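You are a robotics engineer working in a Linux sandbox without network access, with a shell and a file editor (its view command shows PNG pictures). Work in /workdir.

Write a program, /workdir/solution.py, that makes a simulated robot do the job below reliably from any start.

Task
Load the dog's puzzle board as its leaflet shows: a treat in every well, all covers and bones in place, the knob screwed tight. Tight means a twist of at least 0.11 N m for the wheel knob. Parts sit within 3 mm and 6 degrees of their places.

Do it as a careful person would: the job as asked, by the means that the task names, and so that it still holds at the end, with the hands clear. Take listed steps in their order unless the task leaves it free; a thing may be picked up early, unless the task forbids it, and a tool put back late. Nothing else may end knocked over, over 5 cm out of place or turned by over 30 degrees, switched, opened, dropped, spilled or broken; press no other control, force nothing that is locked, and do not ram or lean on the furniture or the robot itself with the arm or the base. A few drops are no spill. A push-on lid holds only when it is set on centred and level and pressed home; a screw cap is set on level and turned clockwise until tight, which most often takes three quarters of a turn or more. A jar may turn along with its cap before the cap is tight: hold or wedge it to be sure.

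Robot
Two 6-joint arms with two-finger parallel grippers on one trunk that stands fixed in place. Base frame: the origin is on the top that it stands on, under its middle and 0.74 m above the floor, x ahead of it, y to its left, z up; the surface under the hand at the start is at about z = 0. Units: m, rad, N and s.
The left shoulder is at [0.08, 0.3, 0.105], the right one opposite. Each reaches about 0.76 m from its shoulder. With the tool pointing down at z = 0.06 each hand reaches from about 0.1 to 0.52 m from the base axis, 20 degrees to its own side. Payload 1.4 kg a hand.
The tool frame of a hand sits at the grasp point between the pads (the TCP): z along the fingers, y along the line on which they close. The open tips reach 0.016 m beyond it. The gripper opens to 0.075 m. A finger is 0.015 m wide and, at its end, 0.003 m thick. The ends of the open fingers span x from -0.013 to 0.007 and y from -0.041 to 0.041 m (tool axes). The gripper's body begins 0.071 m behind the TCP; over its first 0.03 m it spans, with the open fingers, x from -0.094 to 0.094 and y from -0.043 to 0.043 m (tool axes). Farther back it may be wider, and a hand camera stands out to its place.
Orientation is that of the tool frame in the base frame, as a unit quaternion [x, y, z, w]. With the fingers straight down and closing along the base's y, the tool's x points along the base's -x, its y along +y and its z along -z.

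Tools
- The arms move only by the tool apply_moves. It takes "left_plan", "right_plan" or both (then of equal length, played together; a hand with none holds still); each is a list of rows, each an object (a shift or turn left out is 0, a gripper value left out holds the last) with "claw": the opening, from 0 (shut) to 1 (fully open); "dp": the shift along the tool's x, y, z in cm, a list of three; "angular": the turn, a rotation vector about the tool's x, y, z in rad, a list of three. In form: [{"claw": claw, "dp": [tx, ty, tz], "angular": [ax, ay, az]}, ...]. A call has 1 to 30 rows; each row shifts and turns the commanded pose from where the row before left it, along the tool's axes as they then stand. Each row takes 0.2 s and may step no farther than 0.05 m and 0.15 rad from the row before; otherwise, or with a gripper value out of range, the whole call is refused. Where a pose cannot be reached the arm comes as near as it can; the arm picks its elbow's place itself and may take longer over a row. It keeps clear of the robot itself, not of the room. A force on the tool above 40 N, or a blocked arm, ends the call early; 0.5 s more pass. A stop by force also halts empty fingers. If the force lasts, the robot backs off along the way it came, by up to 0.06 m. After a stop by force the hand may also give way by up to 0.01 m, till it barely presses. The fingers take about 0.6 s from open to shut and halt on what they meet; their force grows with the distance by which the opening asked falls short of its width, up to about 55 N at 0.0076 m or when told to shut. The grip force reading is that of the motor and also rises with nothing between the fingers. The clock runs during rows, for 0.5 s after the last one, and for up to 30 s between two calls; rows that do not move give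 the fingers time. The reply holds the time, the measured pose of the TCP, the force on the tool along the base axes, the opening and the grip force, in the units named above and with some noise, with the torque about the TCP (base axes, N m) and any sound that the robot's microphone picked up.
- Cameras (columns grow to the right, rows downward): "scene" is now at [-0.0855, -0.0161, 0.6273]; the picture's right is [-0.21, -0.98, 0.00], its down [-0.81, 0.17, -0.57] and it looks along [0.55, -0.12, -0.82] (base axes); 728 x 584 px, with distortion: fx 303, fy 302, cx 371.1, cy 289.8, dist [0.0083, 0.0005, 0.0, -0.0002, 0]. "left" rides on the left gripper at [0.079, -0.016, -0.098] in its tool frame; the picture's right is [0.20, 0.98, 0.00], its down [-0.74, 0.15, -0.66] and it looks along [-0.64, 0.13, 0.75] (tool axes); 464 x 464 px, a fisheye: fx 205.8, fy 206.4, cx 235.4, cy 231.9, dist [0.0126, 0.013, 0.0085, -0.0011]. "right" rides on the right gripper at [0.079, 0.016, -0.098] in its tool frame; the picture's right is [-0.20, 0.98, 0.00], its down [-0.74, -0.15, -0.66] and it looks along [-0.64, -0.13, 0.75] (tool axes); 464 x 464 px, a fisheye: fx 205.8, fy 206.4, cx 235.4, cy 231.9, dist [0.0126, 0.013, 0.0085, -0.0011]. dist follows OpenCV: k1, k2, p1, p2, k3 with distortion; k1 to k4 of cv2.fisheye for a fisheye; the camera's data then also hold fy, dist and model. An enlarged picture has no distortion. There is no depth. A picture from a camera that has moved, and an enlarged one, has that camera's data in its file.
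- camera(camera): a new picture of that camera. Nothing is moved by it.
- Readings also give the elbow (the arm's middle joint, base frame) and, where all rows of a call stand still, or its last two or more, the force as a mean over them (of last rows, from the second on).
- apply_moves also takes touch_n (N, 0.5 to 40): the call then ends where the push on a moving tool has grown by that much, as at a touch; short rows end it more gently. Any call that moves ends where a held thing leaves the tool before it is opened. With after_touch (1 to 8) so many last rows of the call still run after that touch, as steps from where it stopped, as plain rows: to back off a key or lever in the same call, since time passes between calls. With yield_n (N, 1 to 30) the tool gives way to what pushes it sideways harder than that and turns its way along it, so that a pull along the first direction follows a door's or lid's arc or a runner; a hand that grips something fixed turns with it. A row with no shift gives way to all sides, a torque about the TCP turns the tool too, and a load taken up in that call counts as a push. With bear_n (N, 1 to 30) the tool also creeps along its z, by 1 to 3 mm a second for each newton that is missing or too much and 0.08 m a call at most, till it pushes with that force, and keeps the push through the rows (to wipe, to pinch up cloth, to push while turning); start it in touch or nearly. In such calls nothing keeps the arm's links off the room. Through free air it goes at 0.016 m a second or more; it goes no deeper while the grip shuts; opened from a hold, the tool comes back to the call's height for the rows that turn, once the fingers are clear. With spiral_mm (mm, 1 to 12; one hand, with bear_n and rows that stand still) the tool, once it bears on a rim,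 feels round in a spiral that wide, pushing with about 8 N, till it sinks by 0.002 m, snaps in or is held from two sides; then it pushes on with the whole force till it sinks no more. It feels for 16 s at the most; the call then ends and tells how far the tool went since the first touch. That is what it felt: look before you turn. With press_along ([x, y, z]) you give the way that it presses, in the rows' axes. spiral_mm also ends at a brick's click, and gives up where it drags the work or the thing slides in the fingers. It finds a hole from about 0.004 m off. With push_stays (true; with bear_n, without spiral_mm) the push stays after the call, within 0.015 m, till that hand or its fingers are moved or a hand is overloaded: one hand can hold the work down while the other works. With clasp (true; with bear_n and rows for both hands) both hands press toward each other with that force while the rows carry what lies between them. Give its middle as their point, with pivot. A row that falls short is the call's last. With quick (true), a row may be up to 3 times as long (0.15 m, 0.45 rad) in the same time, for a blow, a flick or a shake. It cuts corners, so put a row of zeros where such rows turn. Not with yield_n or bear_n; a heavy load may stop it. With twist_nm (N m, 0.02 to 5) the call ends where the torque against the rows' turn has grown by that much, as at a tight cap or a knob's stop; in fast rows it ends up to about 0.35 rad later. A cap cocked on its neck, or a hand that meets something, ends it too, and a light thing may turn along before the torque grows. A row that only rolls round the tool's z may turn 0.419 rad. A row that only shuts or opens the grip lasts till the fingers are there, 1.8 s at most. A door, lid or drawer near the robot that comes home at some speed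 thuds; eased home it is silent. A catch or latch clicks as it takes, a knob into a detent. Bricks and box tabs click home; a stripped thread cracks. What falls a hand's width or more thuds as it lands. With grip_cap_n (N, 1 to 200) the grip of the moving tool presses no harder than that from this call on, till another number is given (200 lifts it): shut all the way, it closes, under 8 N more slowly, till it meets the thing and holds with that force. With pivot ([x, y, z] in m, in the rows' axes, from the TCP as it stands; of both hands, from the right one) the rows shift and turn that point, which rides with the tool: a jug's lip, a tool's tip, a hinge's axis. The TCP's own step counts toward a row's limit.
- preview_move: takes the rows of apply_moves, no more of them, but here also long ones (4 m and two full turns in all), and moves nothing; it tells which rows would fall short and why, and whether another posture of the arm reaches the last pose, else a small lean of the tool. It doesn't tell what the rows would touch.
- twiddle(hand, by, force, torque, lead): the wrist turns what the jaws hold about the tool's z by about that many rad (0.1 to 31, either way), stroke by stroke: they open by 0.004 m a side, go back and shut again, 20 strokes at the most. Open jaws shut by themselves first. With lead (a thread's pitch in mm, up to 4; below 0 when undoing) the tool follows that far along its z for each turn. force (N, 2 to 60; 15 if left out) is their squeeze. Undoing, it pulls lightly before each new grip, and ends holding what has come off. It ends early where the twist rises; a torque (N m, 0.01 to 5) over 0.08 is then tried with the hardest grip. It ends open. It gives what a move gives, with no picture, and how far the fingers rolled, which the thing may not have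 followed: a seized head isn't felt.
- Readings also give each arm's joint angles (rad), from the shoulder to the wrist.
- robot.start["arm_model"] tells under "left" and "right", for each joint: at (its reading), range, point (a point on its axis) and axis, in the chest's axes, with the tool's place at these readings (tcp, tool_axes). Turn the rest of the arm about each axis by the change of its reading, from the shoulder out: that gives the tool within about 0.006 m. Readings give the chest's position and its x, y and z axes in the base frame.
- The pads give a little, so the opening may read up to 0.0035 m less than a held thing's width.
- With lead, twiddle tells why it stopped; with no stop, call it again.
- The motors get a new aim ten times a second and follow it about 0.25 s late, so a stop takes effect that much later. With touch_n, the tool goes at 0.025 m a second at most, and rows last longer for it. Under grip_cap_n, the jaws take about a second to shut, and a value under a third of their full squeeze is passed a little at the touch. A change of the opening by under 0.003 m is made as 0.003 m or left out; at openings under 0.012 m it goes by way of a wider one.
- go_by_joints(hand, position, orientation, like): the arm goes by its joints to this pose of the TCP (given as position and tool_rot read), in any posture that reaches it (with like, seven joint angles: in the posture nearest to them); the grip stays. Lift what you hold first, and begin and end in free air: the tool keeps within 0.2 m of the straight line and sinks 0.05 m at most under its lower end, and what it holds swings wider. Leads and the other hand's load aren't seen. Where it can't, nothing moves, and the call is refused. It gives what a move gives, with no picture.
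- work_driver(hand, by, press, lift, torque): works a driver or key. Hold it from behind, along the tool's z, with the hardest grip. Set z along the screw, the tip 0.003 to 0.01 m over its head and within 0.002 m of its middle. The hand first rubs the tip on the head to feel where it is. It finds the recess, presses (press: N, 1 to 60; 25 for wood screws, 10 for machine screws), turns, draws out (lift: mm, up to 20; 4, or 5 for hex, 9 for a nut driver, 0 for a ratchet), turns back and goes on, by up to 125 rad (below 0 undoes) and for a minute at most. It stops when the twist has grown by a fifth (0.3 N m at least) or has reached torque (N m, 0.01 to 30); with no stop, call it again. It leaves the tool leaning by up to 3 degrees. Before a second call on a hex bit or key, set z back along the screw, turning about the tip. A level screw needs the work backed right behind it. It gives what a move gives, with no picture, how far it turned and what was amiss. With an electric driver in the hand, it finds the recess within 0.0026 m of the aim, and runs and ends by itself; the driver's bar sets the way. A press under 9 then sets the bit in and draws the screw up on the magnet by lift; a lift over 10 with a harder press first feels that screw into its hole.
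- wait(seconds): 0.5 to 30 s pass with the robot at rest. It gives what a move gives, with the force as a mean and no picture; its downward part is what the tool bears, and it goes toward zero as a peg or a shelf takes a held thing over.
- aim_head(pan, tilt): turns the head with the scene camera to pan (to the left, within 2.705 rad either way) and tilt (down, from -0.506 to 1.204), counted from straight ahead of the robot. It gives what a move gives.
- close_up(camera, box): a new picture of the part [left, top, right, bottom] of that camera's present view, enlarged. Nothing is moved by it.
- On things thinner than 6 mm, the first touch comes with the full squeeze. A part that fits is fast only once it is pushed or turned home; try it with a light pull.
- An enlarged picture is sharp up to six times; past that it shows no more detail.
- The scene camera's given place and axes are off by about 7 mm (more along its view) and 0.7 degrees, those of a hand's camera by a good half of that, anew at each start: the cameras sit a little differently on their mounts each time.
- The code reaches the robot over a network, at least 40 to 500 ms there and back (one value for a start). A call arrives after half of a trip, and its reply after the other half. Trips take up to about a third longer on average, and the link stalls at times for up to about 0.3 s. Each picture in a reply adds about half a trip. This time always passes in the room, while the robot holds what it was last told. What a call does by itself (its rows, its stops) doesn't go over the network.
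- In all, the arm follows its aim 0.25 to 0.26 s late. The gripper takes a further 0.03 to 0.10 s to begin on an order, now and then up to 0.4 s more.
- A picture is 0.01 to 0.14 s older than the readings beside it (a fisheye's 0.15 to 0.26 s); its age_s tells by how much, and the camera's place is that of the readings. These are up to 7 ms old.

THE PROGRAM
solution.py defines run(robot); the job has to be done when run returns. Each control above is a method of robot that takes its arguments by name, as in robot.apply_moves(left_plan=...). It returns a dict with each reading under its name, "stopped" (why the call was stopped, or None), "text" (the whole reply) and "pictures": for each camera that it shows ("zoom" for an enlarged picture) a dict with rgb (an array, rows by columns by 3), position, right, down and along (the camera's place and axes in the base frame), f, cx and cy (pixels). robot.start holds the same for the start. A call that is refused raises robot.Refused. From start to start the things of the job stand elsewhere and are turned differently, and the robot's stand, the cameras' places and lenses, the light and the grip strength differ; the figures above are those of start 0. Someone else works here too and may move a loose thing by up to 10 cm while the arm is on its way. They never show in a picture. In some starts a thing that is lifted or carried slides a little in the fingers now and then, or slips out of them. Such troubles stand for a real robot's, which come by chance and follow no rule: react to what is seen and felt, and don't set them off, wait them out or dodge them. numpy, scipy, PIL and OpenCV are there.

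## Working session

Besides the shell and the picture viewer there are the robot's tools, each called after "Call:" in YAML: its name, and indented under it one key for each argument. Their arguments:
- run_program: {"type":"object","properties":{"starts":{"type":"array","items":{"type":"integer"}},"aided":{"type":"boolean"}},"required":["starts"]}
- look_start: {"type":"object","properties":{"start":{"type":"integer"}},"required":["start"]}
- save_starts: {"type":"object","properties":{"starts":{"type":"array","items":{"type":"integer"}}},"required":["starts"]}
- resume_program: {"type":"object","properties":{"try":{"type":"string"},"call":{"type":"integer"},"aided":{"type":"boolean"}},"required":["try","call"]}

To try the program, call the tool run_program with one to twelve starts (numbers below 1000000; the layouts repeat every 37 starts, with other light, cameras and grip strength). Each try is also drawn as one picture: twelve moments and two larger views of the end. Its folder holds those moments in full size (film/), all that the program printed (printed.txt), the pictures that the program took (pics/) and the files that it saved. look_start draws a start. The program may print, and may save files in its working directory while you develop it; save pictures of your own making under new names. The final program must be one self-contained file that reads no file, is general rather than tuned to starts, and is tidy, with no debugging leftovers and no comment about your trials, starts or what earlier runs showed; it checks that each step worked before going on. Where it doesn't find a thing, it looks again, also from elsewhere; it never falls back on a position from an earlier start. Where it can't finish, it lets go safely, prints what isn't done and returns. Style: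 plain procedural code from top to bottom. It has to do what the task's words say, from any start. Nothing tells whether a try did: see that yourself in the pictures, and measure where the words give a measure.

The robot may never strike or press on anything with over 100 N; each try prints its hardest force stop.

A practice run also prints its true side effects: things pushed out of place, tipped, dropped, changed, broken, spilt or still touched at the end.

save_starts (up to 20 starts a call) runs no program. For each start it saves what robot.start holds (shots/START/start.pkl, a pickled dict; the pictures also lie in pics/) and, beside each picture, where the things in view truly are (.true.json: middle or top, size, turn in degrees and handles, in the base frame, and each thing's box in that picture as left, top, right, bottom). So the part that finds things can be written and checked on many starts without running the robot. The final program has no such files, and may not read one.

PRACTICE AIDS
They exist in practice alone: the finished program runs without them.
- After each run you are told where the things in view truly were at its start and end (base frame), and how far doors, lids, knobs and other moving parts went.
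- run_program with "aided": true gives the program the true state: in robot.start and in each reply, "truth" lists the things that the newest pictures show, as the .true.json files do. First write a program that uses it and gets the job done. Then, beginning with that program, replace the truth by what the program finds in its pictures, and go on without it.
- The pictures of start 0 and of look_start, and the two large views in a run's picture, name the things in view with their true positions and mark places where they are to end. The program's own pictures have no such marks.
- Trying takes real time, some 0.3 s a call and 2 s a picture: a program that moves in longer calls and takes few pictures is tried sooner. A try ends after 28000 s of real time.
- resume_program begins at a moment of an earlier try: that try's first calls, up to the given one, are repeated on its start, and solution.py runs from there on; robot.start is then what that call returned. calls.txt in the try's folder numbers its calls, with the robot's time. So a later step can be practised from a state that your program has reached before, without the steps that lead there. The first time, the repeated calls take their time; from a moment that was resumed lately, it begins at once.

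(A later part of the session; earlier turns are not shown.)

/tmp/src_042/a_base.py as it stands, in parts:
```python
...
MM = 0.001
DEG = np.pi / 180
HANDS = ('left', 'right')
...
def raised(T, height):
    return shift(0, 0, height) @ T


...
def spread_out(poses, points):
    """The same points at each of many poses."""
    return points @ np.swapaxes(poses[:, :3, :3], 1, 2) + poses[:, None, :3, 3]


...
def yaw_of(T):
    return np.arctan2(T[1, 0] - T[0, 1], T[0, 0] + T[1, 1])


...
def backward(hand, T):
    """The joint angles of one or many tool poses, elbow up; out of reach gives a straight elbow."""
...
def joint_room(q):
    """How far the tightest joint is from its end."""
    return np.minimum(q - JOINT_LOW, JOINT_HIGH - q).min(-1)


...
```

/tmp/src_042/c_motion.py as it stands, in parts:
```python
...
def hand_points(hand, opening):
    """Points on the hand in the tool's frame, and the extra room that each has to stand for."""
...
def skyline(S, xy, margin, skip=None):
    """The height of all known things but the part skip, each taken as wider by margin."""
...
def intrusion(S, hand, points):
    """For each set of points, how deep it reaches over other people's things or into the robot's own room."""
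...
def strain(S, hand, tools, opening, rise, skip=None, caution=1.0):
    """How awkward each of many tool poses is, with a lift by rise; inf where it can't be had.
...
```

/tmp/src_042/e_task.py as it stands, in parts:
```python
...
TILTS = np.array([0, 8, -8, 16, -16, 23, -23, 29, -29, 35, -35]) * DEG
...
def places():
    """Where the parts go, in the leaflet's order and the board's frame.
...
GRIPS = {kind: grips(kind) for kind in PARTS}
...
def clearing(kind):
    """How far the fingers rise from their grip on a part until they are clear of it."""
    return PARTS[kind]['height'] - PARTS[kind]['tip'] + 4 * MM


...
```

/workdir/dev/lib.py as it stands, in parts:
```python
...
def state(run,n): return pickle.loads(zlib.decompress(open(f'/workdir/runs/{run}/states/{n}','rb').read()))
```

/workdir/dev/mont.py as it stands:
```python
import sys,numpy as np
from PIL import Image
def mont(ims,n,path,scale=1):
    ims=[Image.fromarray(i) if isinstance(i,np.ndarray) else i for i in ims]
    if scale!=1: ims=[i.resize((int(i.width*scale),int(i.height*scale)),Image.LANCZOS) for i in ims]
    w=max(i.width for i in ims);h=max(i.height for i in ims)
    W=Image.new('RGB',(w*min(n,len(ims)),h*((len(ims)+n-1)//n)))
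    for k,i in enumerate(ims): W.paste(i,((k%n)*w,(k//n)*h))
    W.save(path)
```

```bash
cd /workdir && sed -n 1,380p src/e_task.py
```

```text
# ---------------------------------------------------------------- planning

TILTS = np.array([0, 8, -8, 16, -16, 23, -23, 29, -29, 35, -35]) * DEG
STEEP_TILTS = np.array([25, -25, 33, -33, 40, -40, 46, -46]) * DEG
TURN_STEP = 10 * DEG
TURNS = np.arange(36) * TURN_STEP
LOOK = 45 * MM
FINGER_GAP = 7 * MM
PAD = np.array([-1 * MM, 0, FINGER_END - 4 * MM])


def places():
    """Where the parts go, in the leaflet's order and the board's frame.

    A part is lined up to within play at lift over release, lowered to release, and takes its way to rest."""
    def place(kind, name, xy, z, play, hover=3 * MM, rest=None):
        release = upright(xy, z)
        rest = release if rest is None else rest
        way = list(np.linspace(release, rest, int(np.linalg.norm(rest - release) / (2 * MM)) + 1))
        return dict(kind=kind, name=name, release=release, way=way, rest=rest, lift=hover - z, play=play)

    found = [place('treat', f'treat {k + 1}', well, (0 if k < 3 else -RECESS) - 1 * MM, 1.2 * MM,
                   rest=upright(well, -depth)) for k, (well, depth) in enumerate(WELLS)]
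    found.append(place('wheel', 'wheel', POST, 0.0, 0.35 * MM, POST_TOP + 2.5 * MM))
    found.append(place('knob', 'knob', POST, KNOB_ON, 0.4 * MM, POST_TOP + 2.5 * MM, upright(POST, KNOB_HOME)))
    found += [place('cup', f'cup {k + 1}', seat, -RECESS, 0.35 * MM) for k, seat in enumerate(SEATS)]
    found += [place('slider', f'slider {k + 1}', (x, TRACK_MOUTH), -RECESS, 0.45 * MM,
                    rest=upright((x, TRACK_END), -RECESS)) for k, x in enumerate(TRACKS)]
    found += [place('bone', f'bone {k + 1}', (x, TRACK_MOUTH), -RECESS, 0.6 * MM) for k, x in enumerate(TRACKS)]
    return found


def grips(kind):
    """The tool's poses in a part's frame with which it may be gripped, by tilt and by turn."""
    table = np.zeros((len(TILTS), len(TURNS), 4, 4))
    for i, tilt in enumerate(TILTS):
        height = PARTS[kind]['tip'] + 4 * MM * np.cos(tilt) + 7 * MM * abs(np.sin(tilt))
        for k, turn in enumerate(TURNS):
            R = rz(turn) @ ry(np.pi - tilt)
            pad = [0, -15 * MM * np.sin(turn) if kind == 'bone' else 0, height]
            table[i, k] = pose(R, pad - R @ PAD)
    return table


GRIPS = {kind: grips(kind) for kind in PARTS}


def grip_width(kind, grip):
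    """What the fingers hold; a bone is taken end to end or across the two lobes at one end."""
    return 39 * MM if kind == 'bone' and abs(grip[0, 1]) > 0.7 else PARTS[kind]['width']


def like_turns(kind):
    """The turns, in steps, that leave a part the same."""
    return np.arange(0, len(TURNS), max(round(PARTS[kind]['period'] / TURN_STEP), 1))


def clearing(kind):
    """How far the fingers rise from their grip on a part until they are clear of it."""
    return PARTS[kind]['height'] - PARTS[kind]['tip'] + 4 * MM


def grip_strain(S, hand, part, T, gap=FINGER_GAP, rise=0.0):
    """The strain of each grip on a part at the pose T, by tilt and by turn."""
    kind = part['kind']
    cost = strain(S, hand, (T @ GRIPS[kind]).reshape(-1, 4, 4), PARTS[kind]['width'] + 2 * gap,
                  max(rise, clearing(kind)), part)
    cost = cost.reshape(len(TILTS), len(TURNS))
    if kind == 'bone':
        cost += np.where(abs(np.sin(2 * TURNS)) > 0.01, np.inf, 1.5 * abs(np.sin(TURNS)))
    if kind in FALLS and PARTS[kind]['period']:
        cost += np.where(abs(np.sin(TURNS)) > 0.01, np.inf, 0)
    return cost


def place_strain(S, hand, part, place):
    """The strain of each grip at a place, with all that has to be done there.

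    A slider is best held across its track, where it has little play: that way it can't swing in the fingers."""
    cost = grip_strain(S, hand, part, S['board'] @ place['release'], 3 * MM, place['lift'])
    if part['kind'] == 'slider':
        cost = np.maximum(cost, grip_strain(S, hand, part, S['board'] @ place['rest'], 3 * MM)) + 2 * np.cos(TURNS) ** 2
    if part['kind'] == 'knob':
        cost = np.max([np.roll(cost, k, 1) for k in range(7)], 0)
    return cost


def best_grip(kind, taking, giving):
    """The least strain of a carry between two poses with these strains, and the grip that has it."""
    total = taking + np.min([np.roll(giving, -k, 1) for k in like_turns(kind)], 0) + (TILTS[:, None] / (14 * DEG)) ** 2
    i, k = np.unravel_index(total.argmin(), total.shape)
    return total[i, k], GRIPS[kind][i, k]


def free_spots(S, part):
    """Level, empty places where a part can be set down for a while, those amid the arms first."""
    shape = PARTS[part['kind']]
    if sort_of(part['kind']) == 'treat':
        xy = apply(S['board'], box(np.arange(-145, 150, 10), np.arange(-65, 66, 13), [0]) * MM)[:, :2]
        z, room = BOARD_TOP, shape['radius'] + 3 * MM
    else:
        xy = box(np.arange(0.15, 0.5, 0.02), np.arange(-0.44, 0.45, 0.02), [0])[:, :2]
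        z, room = 0.0, shape['radius'] + (35 * MM if part['kind'] in FALLS else 20 * MM)
    around = xy[:, None] + np.vstack([ring(r, count=16) for r in np.linspace(0, room, 4)])[:, :2]
    free = (abs(skyline(S, around, 0.0, part) - z) < 0.5 * MM).all(1)
    free &= sample(S['clutter'], ((around - [MAP_X[0], MAP_Y[0]]) / MAP_CELL)[..., ::-1]).max(1) < 0
    xy = xy[free]
    spots = []
    for k in np.argsort(distance(xy, (0.2, 0.0))):
        if len(spots) < 12 and all(distance(xy[k], T[:2, 3]) > (0.03 if z else 0.07) for T in spots):
            spots.append(upright(xy[k], z))
    return spots


def tippings(hand, kind, grip):
    """For each steep tilt, the tool's pose over a spot when a fallen part in this grip is let go, and its price.

    The part should then be near its next stance and fall little. One that is on its head goes onto its side first."""
    held = inv(grip)
    points, extra = hand_points(hand, PARTS[kind]['width'])
    tools, prices = [], []
    for tilt in STEEP_TILTS:
        R = ry(np.pi - tilt)
        touching = -((apply(held, np.vstack(SOLIDS[kind])) - PAD) @ R[2]).min()
        height = max(touching, (extra - (points - PAD) @ R[2]).max())
        lean = lean_of(R @ (held @ PARTS[kind]['lie'])[:3, :3]) - (0 if PARTS[kind]['period'] else np.pi / 2)
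        tools.append(pose(R, [0, 0, height + 2.5 * MM] - R @ PAD))
        prices.append((lean / (12 * DEG)) ** 2 + ((height - touching) / (8 * MM)) ** 2)
    return np.array(tools), np.array(prices)


def plan(S, part, place):
    """The strain, hand and grip of the best way to a place, and the spot of a stop on the way if it needs one.

    For a fallen part it is the best way to right it."""
    kind = part['kind']
    taking = {hand: grip_strain(S, hand, part, part['pose']) for hand in HANDS}
    if kind in FALLS:
        giving = np.array([[tippings(HANDS[0], kind, grip)[1].min() for grip in row] for row in GRIPS[kind]])
        costs = np.array([taking[hand] + giving + (TILTS[:, None] / (30 * DEG)) ** 2 for hand in HANDS])
        side, i, k = np.unravel_index(costs.argmin(), costs.shape)
        return costs[side, i, k], GRIPS[kind][i, k], HANDS[side], None
    giving = {hand: place_strain(S, hand, part, place) for hand in HANDS}
    best = min(((*best_grip(kind, taking[hand], giving[hand]), hand, None) for hand in HANDS), key=lambda way: way[0])
    stop_price = 3.0 + 3.0 * part.get('stops', 0)
    for spot in free_spots(S, part) if best[0] > stop_price else []:
        tables = None
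        for k in range(0, round(PARTS[kind]['period'] / TURN_STEP) or 1, 3):
            if tables is None or kind == 'bone':
                there = {hand: grip_strain(S, hand, part, turned(spot, TURNS[k])) for hand in HANDS}
                tables = there
            else:
                there = {hand: np.roll(tables[hand], -k, 1) for hand in HANDS}
            onward = min(best_grip(kind, there[hand], giving[hand])[0] for hand in HANDS)
            for hand in HANDS:
                cost, grip = best_grip(kind, taking[hand], there[hand])
                if cost + onward + stop_price < best[0]:
                    best = (cost + onward + stop_price, grip, hand, turned(spot, TURNS[k]))
    return best


def choose(S, place):
    """The loose part to take next, with its plan: one that lies on the place first, then one that has strayed."""
    loose = loose_ones(S, place['kind'])
    if not loose:
        raise Unfinished(f'no loose {place["kind"]} was found')
    strayed = [part for part in loose if part['pose'][2, 3] > TRAY_RIM or part['kind'] in FALLS]
    there = [part for part in loose if near(S, part, place)]
    for group in [there] if there else [strayed, loose[:3], loose]:
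        ways = [(*plan(S, part, place), part) for part in group]
        cost, grip, hand, spot, part = min(ways, key=lambda way: way[0], default=[np.inf] * 5)
        if np.isfinite(cost):
            log('  plan', part['kind'], hand, cost, 'tilt', (np.pi - lean_of(grip)) / DEG, 'turn', np.arctan2(-grip[0, 1], grip[1, 1]) / DEG, 'from', part['pose'][:3, 3] / MM, 'via', spot is not None and spot[:3, 3] / MM)  #DBG
            return part, hand, grip, spot
    raise Unfinished(f'the {place["kind"]} is out of reach')


def best_turn(S, hand, part, poses):
    """Of the turns that leave the held part the same, the one that suits the hand best at these poses; or None."""
    turns = TURNS[like_turns(part['kind'])]
    opening = part['width'] + 6 * MM
    cost = np.max([strain(S, hand, np.array([turned(T, turn) @ part['grip'] for turn in turns]), opening,
                          clearing(part['kind']), part, 0.4)
                   for T in poses], 0)
    cost = cost + 0.02 * np.array([abs(wrap(yaw_of(poses[0]) + turn - yaw_of(part['pose']))) for turn in turns])
    return turns[cost.argmin()] if np.isfinite(cost.min()) else None


# ---------------------------------------------------------------- picking up and setting down

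def withdraw(S, hand, rise):
    """Lifts the tool straight up by rise, and on to the height from which it looks."""
    tool = tool_now(S, hand)
    path = [joints_for(S, hand, raised(tool, share * rise)) for share in (0.15, 0.4, 0.7, 1.0)]
    path = list(np.clip(path, JOINT_LOW, JOINT_HIGH))
    follow(S, hand, path + list(np.linspace(path[-1], above(S, hand, tool, LOOK), 3)[1:]))


def find_again(S, hand, part):
    """Measures a loose part from above. Tells whether it still lies about where it was last seen."""
    kind, expected = part['kind'], part['pose']
    found = identify(S, hand, sort_of(kind), expected[:2, 3], max(expected[2, 3], 0)) if kind in FALLS else None
    if found is None:
        found = next(iter(loose_parts(S, hand, photograph(S, hand), sort_of(kind), expected[:2, 3], 1, 0.13)), None)
    if found is None:
        forget(S, part)
        return False
    part['kind'] = found['kind']
    part['pose'] = same_way(part['kind'], found['pose'], expected)
    if (part['kind'] != kind or apart(part['pose'], expected) > 15 * MM
            or abs(wrap(yaw_of(part['pose']) - yaw_of(expected))) > 10 * DEG):
        log('   MOVED', kind, (part['pose'][:3, 3] - expected[:3, 3]) / MM)  #DBG
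        survey(S, part)
        return False
    return True


def take_hold(S, hand, part, grip):
    """Measures a part from close by and grips it. Tells whether it is held; if not, the hand has drawn back."""
    kind, seen = part['kind'], part['pose']
    part['width'] = grip_width(kind, grip)
    straight(S, hand, raised(seen @ grip, clearing(kind)), opening=part['width'] + 2 * FINGER_GAP)
    zoom = photograph(S, hand, envelope(kind, seen, 8 * MM))
    spread = np.array([0.01, 0.01, 1 * MM, 0.2 * DEG, 0.2 * DEG, 10 * DEG if PARTS[kind]['period'] else 1e-3])
    T, fit = fit_part(zoom, kind, [seen], spread, slack=5 * MM)
    log('    near look', fit, (T[:3, 3] - seen[:3, 3]) / MM, versus(S, kind, T)); keep(S, 'near', zoom, kind=kind, T=T, fit=fit)  #DBG
    if fit > GOOD_FIT:
        settle(S, hand, T @ grip, 1 * MM, 3)
        miss = untwist(inv(T @ grip) @ tool_now(S, hand))
        if np.hypot(*miss[:2]) < 3 * MM and abs(miss[2]) < 5 * MM:
            width = jaws(S, hand, 0, PARTS[kind]['force'])
            log('    gripped', width / MM, S['now'][hand + '_gripper_force'])  #DBG
            if abs(width - part['width'] + 1 * MM) < 4.5 * MM:
                centred = inv(tool_now(S, hand)) @ T
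                centred[1, 3] = 0
                part['grip'] = inv(centred)
                S['held'] = part
                return holding(S, hand)
            jaws(S, hand, part['width'] + 2 * FINGER_GAP)
    log('   NO GRIP', kind)  #DBG
    S['shunned'][hand].append(seen @ grip)
    withdraw(S, hand, clearing(kind))
    return False


def holding(S, hand):
    """Whether the part is still in the fingers; one that has slipped out is no longer known."""
    part = S['held']
    if part is None:
        return False
    part['pose'] = tool_now(S, hand) @ inv(part['grip'])
    if S['now'][hand + '_grip_width'] > 0.6 * part['width']:
        return True
    log('   LOST', part['kind'], S['now'][hand + '_grip_width'], part['pose'][:3, 3] / MM)  #DBG
    S['held'] = None
    forget(S, part)
    return False


def measure_held(S, hand, zoom, least=0.0):
    """Finds how the part sits in the fingers, where it may have slid, swung and spun. Tells whether it is still held.

    A swing of less than least, or of half that where the outline fits all round, is put down to the picture.
    Where the part isn't seen, the fingers get the time to shut that shows whether it has slipped out."""
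    part = S['held']
    kind, tool, grip = part['kind'], tool_now(S, hand), part['grip']
    prior = tool @ inv(grip)
    pivot = upright(apply(grip, PAD), apply(grip, PAD)[2], np.arctan2(-grip[0, 1], grip[1, 1]))
    spin = 3 * DEG if PARTS[kind]['period'] else 0.01 * DEG
    spread = np.array([1.5 * MM, 1.5 * MM, 0.5 * MM, 0.4 * DEG, 1 * DEG, spin])
    T, fit = fit_part(zoom, kind, [prior], spread, pivot, 3 * MM)
    if fit < (FULL_FIT if kind == 'slider' else CLOSE_FIT):
        spread = np.array([2 * MM, 1 * MM, 2 * MM, 2.5 * DEG, 6 * DEG, spin])
        guesses = [prior @ pivot @ twist(jolt) @ inv(pivot) for jolt in S['dice'].normal(0, spread, (50, 6))]
        other = max((fit_part(zoom, kind, [guess], spread, pivot, 5 * MM) for guess in guesses),
                    key=lambda found: found[1])
        log('      held search', fit, other[1])  #DBG
        if other[1] > fit + 0.1:
            T, fit = other
    log('      held', fit, untwist(inv(prior @ pivot) @ T @ pivot) / np.repeat([MM, DEG], 3)); keep(S, 'held', zoom, kind=kind, T=T, fit=fit, prior=prior)  #DBG
    believed = fit > GOOD_FIT and lean_of(inv(prior) @ T) >= (least / 2 if fit > FULL_FIT else least)
    part['grip'] = inv(T if believed else prior) @ tool
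    if fit < GOOD_FIT:
        order(S, 'wait', seconds=1.0)
    return holding(S, hand)


def let_go(S, hand, gap=3 * MM):
    """Opens the fingers a little and lifts them clear."""
    part = S['held']
    part['pose'] = tool_now(S, hand) @ inv(part['grip'])
    S['held'] = None
    jaws(S, hand, part['width'] + 2 * gap)
    withdraw(S, hand, clearing(part['kind']))


def lower_to(S, hand, tool):
    """Lowers the hand to a pose. Tells whether it got there with the part still in its fingers."""
    if holding(S, hand):
        settle(S, hand, tool, 2 * MM, 2)
    return holding(S, hand) and np.linalg.norm((tool_now(S, hand) - tool)[:3, 3]) < 8 * MM


def set_down(S, hand, spot):
    """Sets the held part down on a free spot. Tells whether the hand is then empty."""
    part = S['held']
    turn = best_turn(S, hand, part, [spot])
    if turn is not None:
        spot = turned(spot, turn)
        travel(S, hand, above(S, hand, spot @ part['grip'], 25 * MM))
        if holding(S, hand):
            measure_held(S, hand, photograph(S, hand, envelope(part['kind'], part['pose'], 10 * MM)))
        if lower_to(S, hand, spot @ part['grip']):
            let_go(S, hand, 5 * MM)
            part['pose'] = upright(part['pose'][:2, 3], spot[2, 3], yaw_of(part['pose']))
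            part['stops'] = part.get('stops', 0) + 1
    return S['held'] is None


def stand_up(S, hand):
    """Tips the fallen part in the fingers toward upright, low over a free spot, and lets it go there."""
    part = S['held']
    kind = part['kind']
    overs, prices = tippings(hand, kind, part['grip'])
    tools = np.reshape([turned(spot, yaw) @ overs for spot in free_spots(S, part) for yaw in TURNS[::3]], (-1, 4, 4))
    costs = np.resize(prices, len(tools)) + strain(S, hand, tools, part['width'] + 2 * FINGER_GAP, clearing(kind), part)
    if np.isfinite(costs).any():
        tool = tools[costs.argmin()]
        log('   stand up', kind, costs.min(), 'at', tool[:3, 3] / MM, 'lean', lean_of(tool @ inv(part['grip']) @ PARTS[kind]['lie']) / DEG, 'tilt', 180 - lean_of(tool) / DEG)  #DBG
        travel(S, hand, above(S, hand, tool, 30 * MM))
        if lower_to(S, hand, tool):
            let_go(S, hand, FINGER_GAP)
            forget(S, part)


def put_aside(S, hand):
    """Frees the hand by setting what it holds on any free spot or, failing that, on what lies under it."""
    if holding(S, hand):
        part = S['held']
        if not any(set_down(S, hand, turned(spot, yaw)) for spot in free_spots(S, part) for yaw in TURNS[::9]):
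            below = skyline(S, part['pose'][None, :2, 3], PARTS[part['kind']]['radius'], part)[0]
            straight(S, hand, raised(tool_now(S, hand), below - part['pose'][2, 3]))
            let_go(S, hand)
            forget(S, part)


# ---------------------------------------------------------------- fitting a part in

def sight(S, hand, target, least=0.0):
    """Measures board and held part in one view. Gives the board's pose and how the part lies against target in it."""
    part = S['held']
    both = np.vstack([envelope(part['kind'], T, 8 * MM) for T in (part['pose'], S['board'] @ target)])
    pics = [photograph(S, hand), photograph(S, hand, both)]
    board = board_from_hand(S, pics, target)
    if board is None:
        return None, None
    pics[1]['board_pose'] = board
    if not measure_held(S, hand, pics[1], least):
        return None, None
    miss = untwist(inv(board @ target) @ part['pose'])
    log('     miss', miss / np.repeat([MM, DEG], 3))  #DBG
    return board, miss


def line_up(S, hand, over, play):
    """Brings the held part to a pose in the board's frame. Gives the board's pose as last seen, or None."""
    part = S['held']
    for look in range(8):
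        if not holding(S, hand):
            return None
        board, miss = sight(S, hand, over)
        if board is None:
            return None
        aside = np.hypot(*miss[:2])
        if aside < play * (1 + look / 5) and abs(miss[2]) < 2.5 * MM and np.linalg.norm(miss[3:]) < 1.5 * DEG:
            break
        if aside > 12 * MM:
            travel(S, hand, above(S, hand, board @ over @ part['grip'], 15 * MM))
        elif not settle(S, hand, board @ over @ part['grip'], play):
            return None
```

```bash
cd /workdir && sed -n 380,700p src/e_task.py
```

```text
            return None
    return board if aside < 3 * MM else None


def sink(S, hand, board, target, enough):
    """Pushes the held part lightly down to a pose in the board's frame; off a rim it is lifted, nudged and wiggled.

    Tells whether it is seen to end upright and less than enough above that pose. Down in its track a
    slider's outline runs into the dark gap beside it, so there only a plain swing in the fingers is believed.
    A bone has play in its recess and is brought to the middle of it."""
    part = S['held']
    nudge = np.zeros(2)
    for push, wiggle in np.array([(6, 0), (8, 1.5), (9, 3), (9, 3)]) * MM:
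        deep = raised(board @ target, -push) @ part['grip']
        path = [deep]
        if wiggle:
            x, y, z = (tool_now(S, hand) - deep)[:3, 3]
            aside = shift(x + nudge[0], y + nudge[1], 0) @ deep
            circle = [shift(*point) @ aside for point in ring(wiggle, count=8)]
            path = [raised(tool_now(S, hand), 4 * MM), raised(aside, z + 6 * MM), aside] + circle + path
        press(S, hand, path)
        if not holding(S, hand):
            return False
        board, miss = sight(S, hand, target, 7 * DEG if part['kind'] == 'slider' else 0.0)
        if board is None:
            return False
        level = np.linalg.norm(miss[3:]) < 4 * DEG
        if level and miss[2] < 0.7 * min(enough, 4 * MM):
            if part['kind'] == 'bone' and np.hypot(*miss[:2]) > 1.4 * MM:
                log('     centre')  #DBG
                settle(S, hand, raised(board @ target, 1.5 * MM) @ part['grip'])
            return holding(S, hand)
        nudge = (board @ target)[:2, :2] @ (30 * MM * np.array([miss[4], -miss[3]]) - 2 * miss[:2])
        nudge *= min(1, 7 * MM / np.linalg.norm(nudge))
    return miss[2] < enough and (level or part['kind'] == 'wheel')


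def fit_in(S, hand, place):
    """Carries the held part to its place and lowers it in. Tells whether it went in."""
    part = S['held']
    kind = part['kind']
    poses = [place['release']]
    if kind == 'slider':
        poses.append(place['rest'])
    if kind == 'knob':
        poses += [turned(place['release'], -turn) for turn in TURNS[1:7]]
    for _ in range(4):
        turn = best_turn(S, hand, part, [S['board'] @ T for T in poses]) if holding(S, hand) else None
        if turn is None:
            return False
        target = turned(place['release'], turn)
        over = raised(target, place['lift'])
        miss = untwist(inv(S['board'] @ over) @ part['pose'])
        if np.hypot(*miss[:2]) > 10 * MM or abs(miss[5]) > 5 * DEG:
            travel(S, hand, above(S, hand, S['board'] @ over @ part['grip'], 15 * MM))
        board = line_up(S, hand, over, place['play'])
        if not holding(S, hand):
            return False
        if board is None:
            log('   NO LINE-UP', place['name'])  #DBG
            S['shunned'][hand].append(tool_now(S, hand))
            survey(S)
        elif kind == 'treat':
            settle(S, hand, board @ target @ part['grip'], 1.5 * MM, 3)
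            return holding(S, hand)
        elif sink(S, hand, board, target, {'wheel': POST_TOP - 8 * MM, 'knob': 2.6 * MM}.get(kind, 4 * MM)):
            return True
        elif holding(S, hand):
            log('   STUCK', place['name'])  #DBG
            straight(S, hand, raised(tool_now(S, hand), (board @ over - part['pose'])[2, 3] + 5 * MM))
    return False


def caught(S, part, place):
    """Whether a part has gone so far into its place that it has to be taken on and can't be lifted."""
    T = inv(S['board']) @ part['pose']
    x, y, z = (T - place['release'])[:3, 3]
    if part['kind'] == 'slider':
        return abs(x) < 5 * MM and z < 7 * MM and 6 * MM < y < 0.06 or sits('slider', T, place['release'])
    return part['kind'] == 'knob' and np.hypot(x, y) < 5 * MM and z < 3 * MM


def slide(S, hand, goal):
    """Slides the held slider along its track to y = goal, in steps too short to shove the board.

    Tells whether it got there."""
    start = tool_now(S, hand)
    way = goal - local(S['board'], (start @ inv(S['held']['grip']))[:2, 3])[1]
    along = np.sign(way) * S['board'][:3, 1]
    gone, stalls = 0.0, 0
    while gone < abs(way) - 0.5 * MM and stalls < 2:
        press(S, hand, [shift(*along * min(gone + 11 * MM, abs(way) + 6 * MM)) @ raised(start, -1 * MM)], 4 * MM)
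        before, gone = gone, (tool_now(S, hand) - start)[:3, 3] @ along
        stalls = stalls + 1 if gone < before + 1.5 * MM else 0
    log('     slid', gone / MM, 'of', way / MM)  #DBG
    return gone > abs(way) - 3 * MM


def push_home(S, hand):
    """Lets the held slider drop flat and pushes it under the rails; if it jams, it is drawn back."""
    jaws(S, hand, PARTS['slider']['width'] + 4 * MM)
    jaws(S, hand, 0, 8)
    if not slide(S, hand, TRACK_END):
        slide(S, hand, TRACK_MOUTH)


def stroke_yaws(S, hand, yaw):
    """The held knob's yaws in the board's frame, clockwise, on the longest stroke through yaw that the hand can make."""
    part = S['held']
    yaws = yaw - np.arange(-40, 41) * 5 * DEG
    tools = np.array([S['board'] @ upright(POST, KNOB_HOME, a) @ part['grip'] for a in yaws])
    cost = strain(S, hand, tools, part['width'] + 2 * FINGER_GAP, KNOB_ON - KNOB_HOME, part, 0.8)
    runs = ndimage.label((cost < min(cost[40], 5) + 2.5) | (yaws == yaws[40]))[0]
    return yaws[runs == runs[40]]


def turn_knob(S, hand, tools, limit=None):
    """Turns the knob through a list of tool poses. Gives how many were passed and the twist against the last.

    With a limit it goes step by step and stops where the twist reaches that; else a rise of the twist ends it."""
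    path = [joints_for(S, hand, T) for T in tools]
    aim = None
    for steps in [path] if limit is None else [[q] for q in path]:
        ran = follow(S, hand, steps, aim=aim, twist_nm=TIGHT if limit is None else 3 * TIGHT)
        aim = steps[-1] if ran else None
        felt = S['now'][hand + '_moment'][2]
        if limit is not None and (felt >= limit or not ran):
            break
    passed = 1 + int(np.argmin([abs(q - joints_now(S, hand)).max() for q in path]))
    if aim is not None:
        follow(S, hand, [joints_now(S, hand)], aim=aim)
    return passed, felt


def screw_on(S, hand):
    """Turns the knob, held on the post, clockwise stroke by stroke. Tells whether it got tight."""
    part = S['held']
    start = inv(S['board']) @ part['pose']
    yaw = yaw_of(start)
    yaws = stroke_yaws(S, hand, yaw)
    stroke = yaws[yaws < yaw - DEG]
    turns, idle, limit = 0.0, [0.05], None

    def tool_at(yaw, push=0.0):
        height = max(min(start[2, 3], KNOB_ON) - THREAD_PITCH * turns, KNOB_HOME)
        return S['board'] @ upright(POST, height - push, yaw) @ part['grip']

    for _ in range(70 if len(yaws) > 6 else 0):
        if len(stroke):
            passed, felt = turn_knob(S, hand, [tool_at(a, 2 * MM) for a in stroke], limit)
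            turns += passed * 5 / 360
            log('     stroke', passed * 5, 'of', len(stroke) * 5, 'turns', turns, 'felt', felt, limit, S['now'][hand + '_contact_force'], versus(S, 'knob', tool_now(S, hand) @ inv(part['grip'])))  #DBG
            yaw = stroke[passed - 1]
            if limit is not None and felt >= limit:
                return True
            stiff = passed < len(stroke) - 1 or felt > np.median(idle) + 0.5 * TIGHT
            limit = np.median(idle) + TIGHT if stiff else None
            idle.append(np.clip(felt, 0, 0.15))
        if turns > 11:
            break
        jaws(S, hand, part['width'] + 2 * FINGER_GAP)
        follow(S, hand, [joints_for(S, hand, tool_at(a)) for a in yaws[yaws > yaw - DEG][::-1]])
        board_from_hand(S, [photograph(S, hand)], upright(POST, KNOB_HOME))
        settle(S, hand, tool_at(yaws[0]), 1 * MM, 3)
        if abs(jaws(S, hand, 0, PARTS['knob']['force']) - part['width']) > 4 * MM:
            break
        stroke = yaws[1:] if limit is None else yaws[1:13]
    return False


def spin_wheel(S, place, part):
    """Turns the wheel, which spins under its knob, toward its place by shutting the fingers round one of its ribs."""
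    yaw = yaw_of(inv(S['board']) @ part['pose'])
    step = np.clip(-yaw, -15 * DEG, 15 * DEG)
    opening = RIB_WIDTH + 2 * (RIB_RADIUS * abs(np.tan(step)) + FINGER_GAP)
    pinches = np.reshape([upright(POST, -1 * MM, yaw + step + spoke) @ shift(RIB_RADIUS, 0, 0) @ GRIPS['wheel'][:, ::18]
                          for spoke in SPOKES], (-1, 4, 4))
    costs = np.array([strain(S, hand, S['board'] @ pinches, opening, 15 * MM, part) for hand in HANDS])
    costs += ((np.pi - np.arccos(pinches[:, 2, 2])) / (14 * DEG)) ** 2
    side, k = np.unravel_index(costs.argmin(), costs.shape)
    hand, pinch = HANDS[side], pinches[k]
    log('   spin wheel', hand, yaw / DEG, costs.min())  #DBG
    if not np.isfinite(costs.min()):
        raise Unfinished('the ribs of the wheel are out of reach')
    if travel(S, hand, above(S, hand, S['board'] @ pinch, LOOK), opening):
        for height in (15 * MM, 0.0):
            board = board_from_hand(S, [photograph(S, hand)], pinch)
            if board is None or not settle(S, hand, raised(board @ pinch, height), 0.5 * MM):
                break
        else:
            jaws(S, hand, 0, 6)
            log('    pinched', S['now'][hand + '_grip_width'] / MM)  #DBG
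            jaws(S, hand, opening)
    withdraw(S, hand, 15 * MM)
    inspect(S, hand, place)


# ---------------------------------------------------------------- the job

def attempt(S, place):
    """One go at a place: fetches a part or takes up the one that lies there, fits it in and inspects it."""
    kind = place['kind']
    part, hand, grip, spot = choose(S, place)
    expected = part['pose']
    if not travel(S, hand, above(S, hand, expected @ grip, LOOK), FULL_OPENING):
        forget(S, part)
        return
    if near(S, part, place):
        part = inspect(S, hand, place)
        if part is None or part['place']:
            return
        part['pose'] = same_way(kind, part['pose'], expected)
    elif not find_again(S, hand, part):
        S['shunned'][hand].append(expected @ grip)
        return
    begun = caught(S, part, place)
    if not take_hold(S, hand, part, grip):
        return
    if not begun:
        withdraw(S, hand, clearing(part['kind']))
        if part['kind'] in FALLS and holding(S, hand):
            stand_up(S, hand)
        if spot is not None and holding(S, hand):
            set_down(S, hand, spot)
        if part['kind'] in FALLS or spot is not None or not fit_in(S, hand, place):
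            put_aside(S, hand)
            return
    if kind == 'slider':
        push_home(S, hand)
    if kind == 'knob':
        S['tight'] = screw_on(S, hand)
    let_go(S, hand)
    inspect(S, hand, place)


def load(S, place):
    """Puts a part in its place and makes sure of it, looking and trying again where that goes wrong."""
    kind = place['kind']
    for _ in range(12):
        checkpoint(S, place['name'])  #DBG
        if missing(S, kind):
            survey(S)
            inspect(S, 'scene', place)
        if missing(S, kind):
            look_at(S, place)
            search(S, kind)
        spun = [part for part in loose_ones(S, kind) if kind == 'wheel' and S['tight']]
        if spun:
            spin_wheel(S, place, spun[0])
        elif not filled(S, place):
            attempt(S, place)
        if filled(S, place):
            return
    raise Unfinished(f'the {place["name"]} would not go in')


def audit(S, stage):
    """Looks over some places once more, from the head and in doubt from nearer, and puts right what is amiss."""
    for _ in range(3):
        checkpoint(S, 'audit')  #DBG
        survey(S)
        for place in stage:
            inspect(S, 'scene', place)
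        for place in stage:
            if not filled(S, place):
                look_at(S, place)
        amiss = [place for place in stage if not filled(S, place)]
        if not amiss:
            return
        for place in amiss:
            load(S, place)


def prepare(S):
    """Clears the head camera's view, finds the things and learns the arms' errors."""
    if RESUME: return  #DBG
    robot = S['robot']
    S['lenses'] = robot.start['pictures']
    S['gains'] = {camera: cast_gains(raw) for camera, raw in S['lenses'].items()}
    for hand in HANDS:
        park(S, hand)
    for pan, tilt in HEAD_AIMS:
        order(S, 'aim_head', pan=pan, tilt=tilt)
        S['head'] = given_pose(robot.camera(camera='scene')['pictures']['scene'])
        if board_from_head(S) is not None:
            break
    survey(S)
    calibrate(S)
    survey(S)


def run(robot):
    S = dict(robot=robot, now=robot.start, errors={hand: ERRORS_MEAN.copy() for hand in HANDS}, places=places(),
             shunned={hand: [] for hand in HANDS}, board=None, parts=[], held=None, out=None, tight=False,
             dice=np.random.default_rng(0))
    if RESUME: resumed(S)  #DBG
    trouble = 'not seen to sit right'
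    try:
        prepare(S)
        for stage in (S['places'][:len(WELLS)], S['places'][len(WELLS):]):
            if RESUME and stage[0]['kind'] == 'treat' and filled(S, S['places'][7]): continue  #DBG
            for place in stage:
                if RESUME and filled(S, place): continue  #DBG
                load(S, place)
            audit(S, stage)
    except (Unfinished, robot.Refused) as reason:
        trouble = reason
    if S['out']:
        put_aside(S, S['out'])
        park(S, S['out'])
    undone = [place['name'] for place in S['places'] if not filled(S, place)]
    if undone:
        log('UNFINISHED', undone, trouble)  #DBG
        print(f'Not done: {", ".join(undone)} ({trouble}).')
    log('END', S['now']['time_s'], time.process_time())  #DBG
```

```bash
cd /workdir && ls runs | tail -15; d=$(ls -d runs/043_start751053); ls $d $d/states; grep -n "knob time" $d/log.txt; awk '/^knob time/{f=1} f' $d/log.txt | cut -c1-220 | head -80; cat dev/lib.py
```

```text
042_start7777
042_start9001
042_start98
043_start12217
043_start28711
043_start302536
043_start47098
043_start489767
043_start528810
043_start683846
043_start744227
043_start751053
043_start840457
043_start851646
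043_start862612
runs/043_start751053:
calls.txt
film
film.png
kept.pkl
log.txt
pics
printed.txt
solution.py
states

runs/043_start751053/states:
103
126
148
173
199
223
249
272
292
312
341
349
97
373:knob time 503.5 call 341
383:knob time 524.5 call 349
knob time 503.5 call 341
  plan knob left 7.58 tilt 35.0 turn -80.0 from [537.63   5.35  -0.56] via False
    travel left risk 26.53 height 0.08 in 0.0
      miss [5.19 3.58 1.99] [ 0.54  4.66 -9.66  5.58 -0.09  0.05]
    spot knob left [525.63  19.35] 0.0 fit 0.81 vs [3.8, -3.0, -6.6, 0.0]
    spot knob on its side left [525.63  19.35] 0.0 fit 0.25 vs [-2.0, 14.5, 1.1, -40.2]
    spot knob on its head left [525.63  19.35] 0.0 fit 0.33 vs [-1.1, 9.9, -1.6, 0.0]
    near look 0.0 [0.28 0.33 0.74] vs [9.1, 1.3, -5.8, 0.0]
        [ near 186 ]
   NO GRIP knob
knob time 524.5 call 349
UNFINISHED ['knob', 'cup 1', 'cup 2', 'slider 1', 'slider 2', 'bone 1', 'bone 2'] the knob is out of reach
END 532.1 44.88
import sys,glob; sys.path.insert(0,'/workdir/dev')
exec(''.join(open(f).read() for f in sorted(glob.glob('/workdir/src/[a-z]_*.py'))))
from mont import mont
np.set_printoptions(linewidth=220,suppress=True,precision=2)
def log(*w): pass
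def keep(*a,**k): pass
def kept(run,*tags):
    out=[]
    with open(f'/workdir/runs/{run}/kept.pkl','rb') as f:
        while True:
            try: d=pickle.load(f)
            except EOFError: return out
            if not tags or d['tag'] in tags: d['run']=run; out.append(d)
def pic_of(d):
    raw=dict(d['raw']); raw['rgb']=cv2.imdecode(raw['rgb'],1); p=develop(raw,d['gains'],d['pose'],d.get('near_fingers') or ())
    if d.get('board_pose') is not None: p['board_pose']=d['board_pose']
    return p
def dots(im,uv,c):
    for u in uv: cv2.circle(im,tuple(int(round(x)) for x in u),0,c,1)
def draw(pic,kind,P,reach=3,text=''):
    im=np.clip(pic['rgb'],0,255).astype(np.uint8).copy(); T=inv(pic['pose'])@P
    _,uv,n=part_outline(pic,kind,T); pts,seen,n,w=part_edges(pic,kind,T,reach)
    dots(im,uv,(0,255,255)); dots(im,seen,(255,255,0)); cv2.putText(im,text,(5,20),0,.6,(255,255,255),2)
    return im
def drawb(pic,T,text=''):
    im=np.clip(pic['rgb'],0,255).astype(np.uint8).copy()
    if T is not None: dots(im,board_outline(pic,T)[1],(0,255,255)); dots(im,board_edges(pic,T,2)[1],(255,0,0))
    cv2.putText(im,text,(5,20),0,.6,(255,255,255),2); return im
import zlib
def state(run,n): return pickle.loads(zlib.decompress(open(f'/workdir/runs/{run}/states/{n}','rb').read()))
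```

View /workdir/pics/span.png

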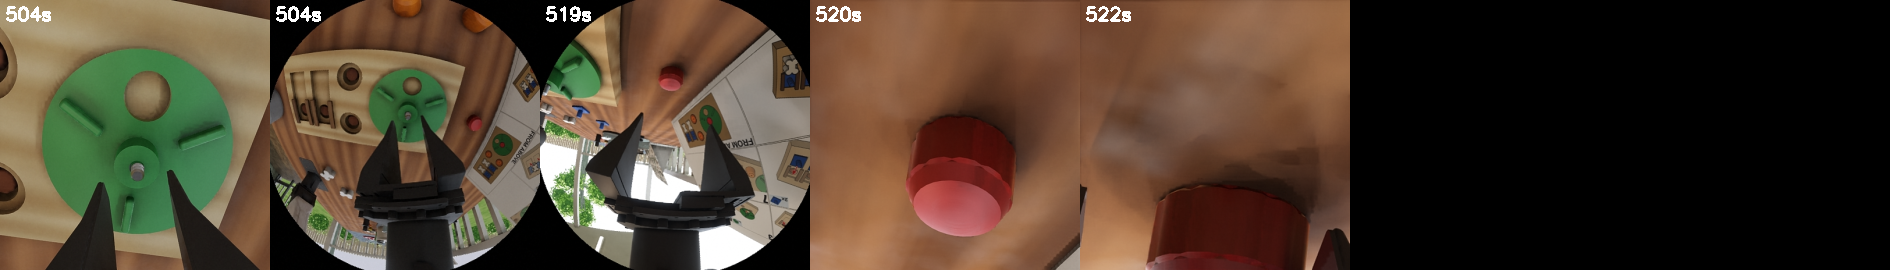

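```bash
cd /workdir && cat > /tmp/k1.py <<'EOF'
import sys; sys.path.insert(0,'/workdir/dev')
from lib import *
S=state('043_start751053',341); S['places']=places()
for part in S['parts']:
    print(part['kind'],(part['pose'][:3,3]/MM).round(0),part['place'] and part['place']['name'])
print('board',S['board'][:3,3]/MM,yaw_of(S['board'])/DEG,'walls',S['walls'])
knob=[p for p in S['parts'] if p['kind']=='knob'][0]
for hand in HANDS:
    print(hand,S['errors'][hand][:6]/DEG)
    tools=(knob['pose']@GRIPS['knob']).reshape(-1,4,4)
    off=S['errors'][hand][:6]
    q=backward(hand,tools); room=np.minimum(joint_room(q-off),joint_room(backward(hand,raised(tools,clearing('knob')))-off))
    cost=strain(S,hand,tools,31*MM+14*MM,clearing('knob'),knob)
    points,extra=hand_points(hand,45*MM); P=spread_out(tools,points)
    gap=(P[...,2]-skyline(S,P[...,:2],1.5*MM+extra,knob)-extra/2).min(1)
    depth=intrusion(S,hand,P)
    for j in np.where(room>0.0)[0]:
        i,k=divmod(j,36)
        print('  tilt',round(TILTS[i]/DEG),'turn',k*10,'room',round(room[j],2),'gap',round(gap[j]/MM,1),'depth',round(depth[j]/MM),'cost',round(cost[j],1),'elbow',round(q[j,2],2))
EOF
python /tmp/k1.py
```

```text
knob [538.   5.  -1.] None
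cup [370. 193.  -2.] None
cup [485. 196.  -2.] None
slider [ 320. -207.    3.] None
slider [ 363. -320.    4.] None
bone [ 164. -231.    1.] None
bone [ 209. -339.    0.] None
treat [393. -18.  19.] treat 1
treat [427.  38.  19.] treat 2
treat [362.  39.  19.] treat 3
treat [293. -21.  12.] treat 4
treat [295.  63.  12.] treat 5
treat [234.  -3.  12.] treat 6
treat [176.  -2.  12.] treat 7
wheel [394.  20.  33.] wheel
board [302.17  21.32  33.  ] 178.98505781182365 walls (np.float64(-0.8), np.float64(0.5500000000000012))
left [-1.07 -0.16  0.24 -3.12 -2.55 -3.47]
  tilt -23 turn 90 room 0.14 gap 3.8 depth 6 cost 1.4 elbow 0.79
  tilt 29 turn 0 room 0.2 gap -20.7 depth 4 cost inf elbow 0.85
  tilt 29 turn 10 room 0.03 gap -7.7 depth 6 cost inf elbow 0.71
  tilt 29 turn 290 room 0.1 gap 1.8 depth 14 cost 3.9 elbow 0.76
  tilt 29 turn 300 room 0.24 gap 1.8 depth 20 cost 4.1 elbow 0.88
  tilt 29 turn 310 room 0.32 gap -7.7 depth 22 cost inf elbow 0.95
  tilt 29 turn 320 room 0.36 gap -7.7 depth 22 cost inf elbow 0.99
  tilt 29 turn 330 room 0.37 gap -7.7 depth 23 cost inf elbow 1.0
  tilt 29 turn 340 room 0.35 gap -32.2 depth 21 cost inf elbow 0.98
  tilt 29 turn 350 room 0.29 gap -20.7 depth 11 cost inf elbow 0.93
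  tilt -29 turn 90 room 0.16 gap 3.9 depth 6 cost 1.2 elbow 0.92
  tilt -29 turn 210 room 0.11 gap -10.6 depth 0 cost inf elbow 0.8
  tilt 35 turn 0 room 0.47 gap -33.7 depth 0 cost inf elbow 1.09
  tilt 35 turn 10 room 0.33 gap -20.7 depth 0 cost inf elbow 0.97
  tilt 35 turn 20 room 0.11 gap -20.7 depth 0 cost inf elbow 0.77
  tilt 35 turn 280 room 0.2 gap 3.4 depth 5 cost 1.3 elbow 0.85
  tilt 35 turn 290 room 0.39 gap -11.2 depth 8 cost inf elbow 1.01
  tilt 35 turn 300 room 0.5 gap -11.2 depth 9 cost inf elbow 1.12
  tilt 35 turn 310 room 0.58 gap -20.7 depth 9 cost inf elbow 1.19
  tilt 35 turn 320 room 0.62 gap -20.7 depth 14 cost inf elbow 1.23
  tilt 35 turn 330 room 0.63 gap -20.7 depth 9 cost inf elbow 1.24
  tilt 35 turn 340 room 0.61 gap -45.2 depth 4 cost inf elbow 1.22
  tilt 35 turn 350 room 0.56 gap -45.2 depth 0 cost inf elbow 1.17
  tilt -35 turn 90 room 0.17 gap 4.0 depth 6 cost 1.2 elbow 1.02
  tilt -35 turn 210 room 0.12 gap -23.1 depth 0 cost inf elbow 0.91
right [-0.66  0.19 -1.08 -0.78 -0.91 -1.54]
  tilt -23 turn 270 room 0.04 gap 3.8 depth 1 cost inf elbow 0.74
  tilt 29 turn 0 room 0.12 gap -32.2 depth 4 cost inf elbow 0.76
  tilt 29 turn 10 room 0.24 gap -32.2 depth 6 cost inf elbow 0.86
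  tilt 29 turn 20 room 0.3 gap -7.7 depth 12 cost inf elbow 0.92
  tilt 29 turn 30 room 0.33 gap -7.7 depth 19 cost inf elbow 0.94
  tilt 29 turn 40 room 0.32 gap -7.7 depth 22 cost inf elbow 0.93
  tilt 29 turn 50 room 0.27 gap 1.8 depth 22 cost 4.4 elbow 0.89
  tilt 29 turn 60 room 0.19 gap 3.4 depth 22 cost 3.8 elbow 0.82
  tilt 29 turn 70 room 0.02 gap 3.4 depth 22 cost inf elbow 0.69
  tilt -29 turn 150 room 0.04 gap -23.6 depth 0 cost inf elbow 0.68
  tilt -29 turn 160 room 0.01 gap -23.6 depth 0 cost inf elbow 1.02
  tilt -29 turn 270 room 0.05 gap 3.9 depth 1 cost inf elbow 0.88
  tilt 35 turn 0 room 0.43 gap -45.2 depth 0 cost inf elbow 1.03
  tilt 35 turn 10 room 0.52 gap -45.2 depth 0 cost inf elbow 1.12
  tilt 35 turn 20 room 0.58 gap -20.7 depth 0 cost inf elbow 1.17
  tilt 35 turn 30 room 0.61 gap -20.7 depth 4 cost inf elbow 1.2
  tilt 35 turn 40 room 0.6 gap -11.5 depth 7 cost inf elbow 1.19
  tilt 35 turn 50 room 0.56 gap -11.2 depth 9 cost inf elbow 1.15
  tilt 35 turn 60 room 0.48 gap -2.1 depth 9 cost inf elbow 1.08
  tilt 35 turn 70 room 0.36 gap 3.4 depth 12 cost 2.1 elbow 0.97
  tilt 35 turn 80 room 0.16 gap 3.4 depth 10 cost 2.0 elbow 0.79
  tilt 35 turn 350 room 0.27 gap -33.7 depth 0 cost inf elbow 0.89
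  tilt -35 turn 150 room 0.2 gap -36.1 depth 0 cost inf elbow 0.8
  tilt -35 turn 160 room 0.0 gap -36.1 depth 0 cost inf elbow 1.14
  tilt -35 turn 270 room 0.06 gap 4.0 depth 1 cost inf elbow 1.0
```

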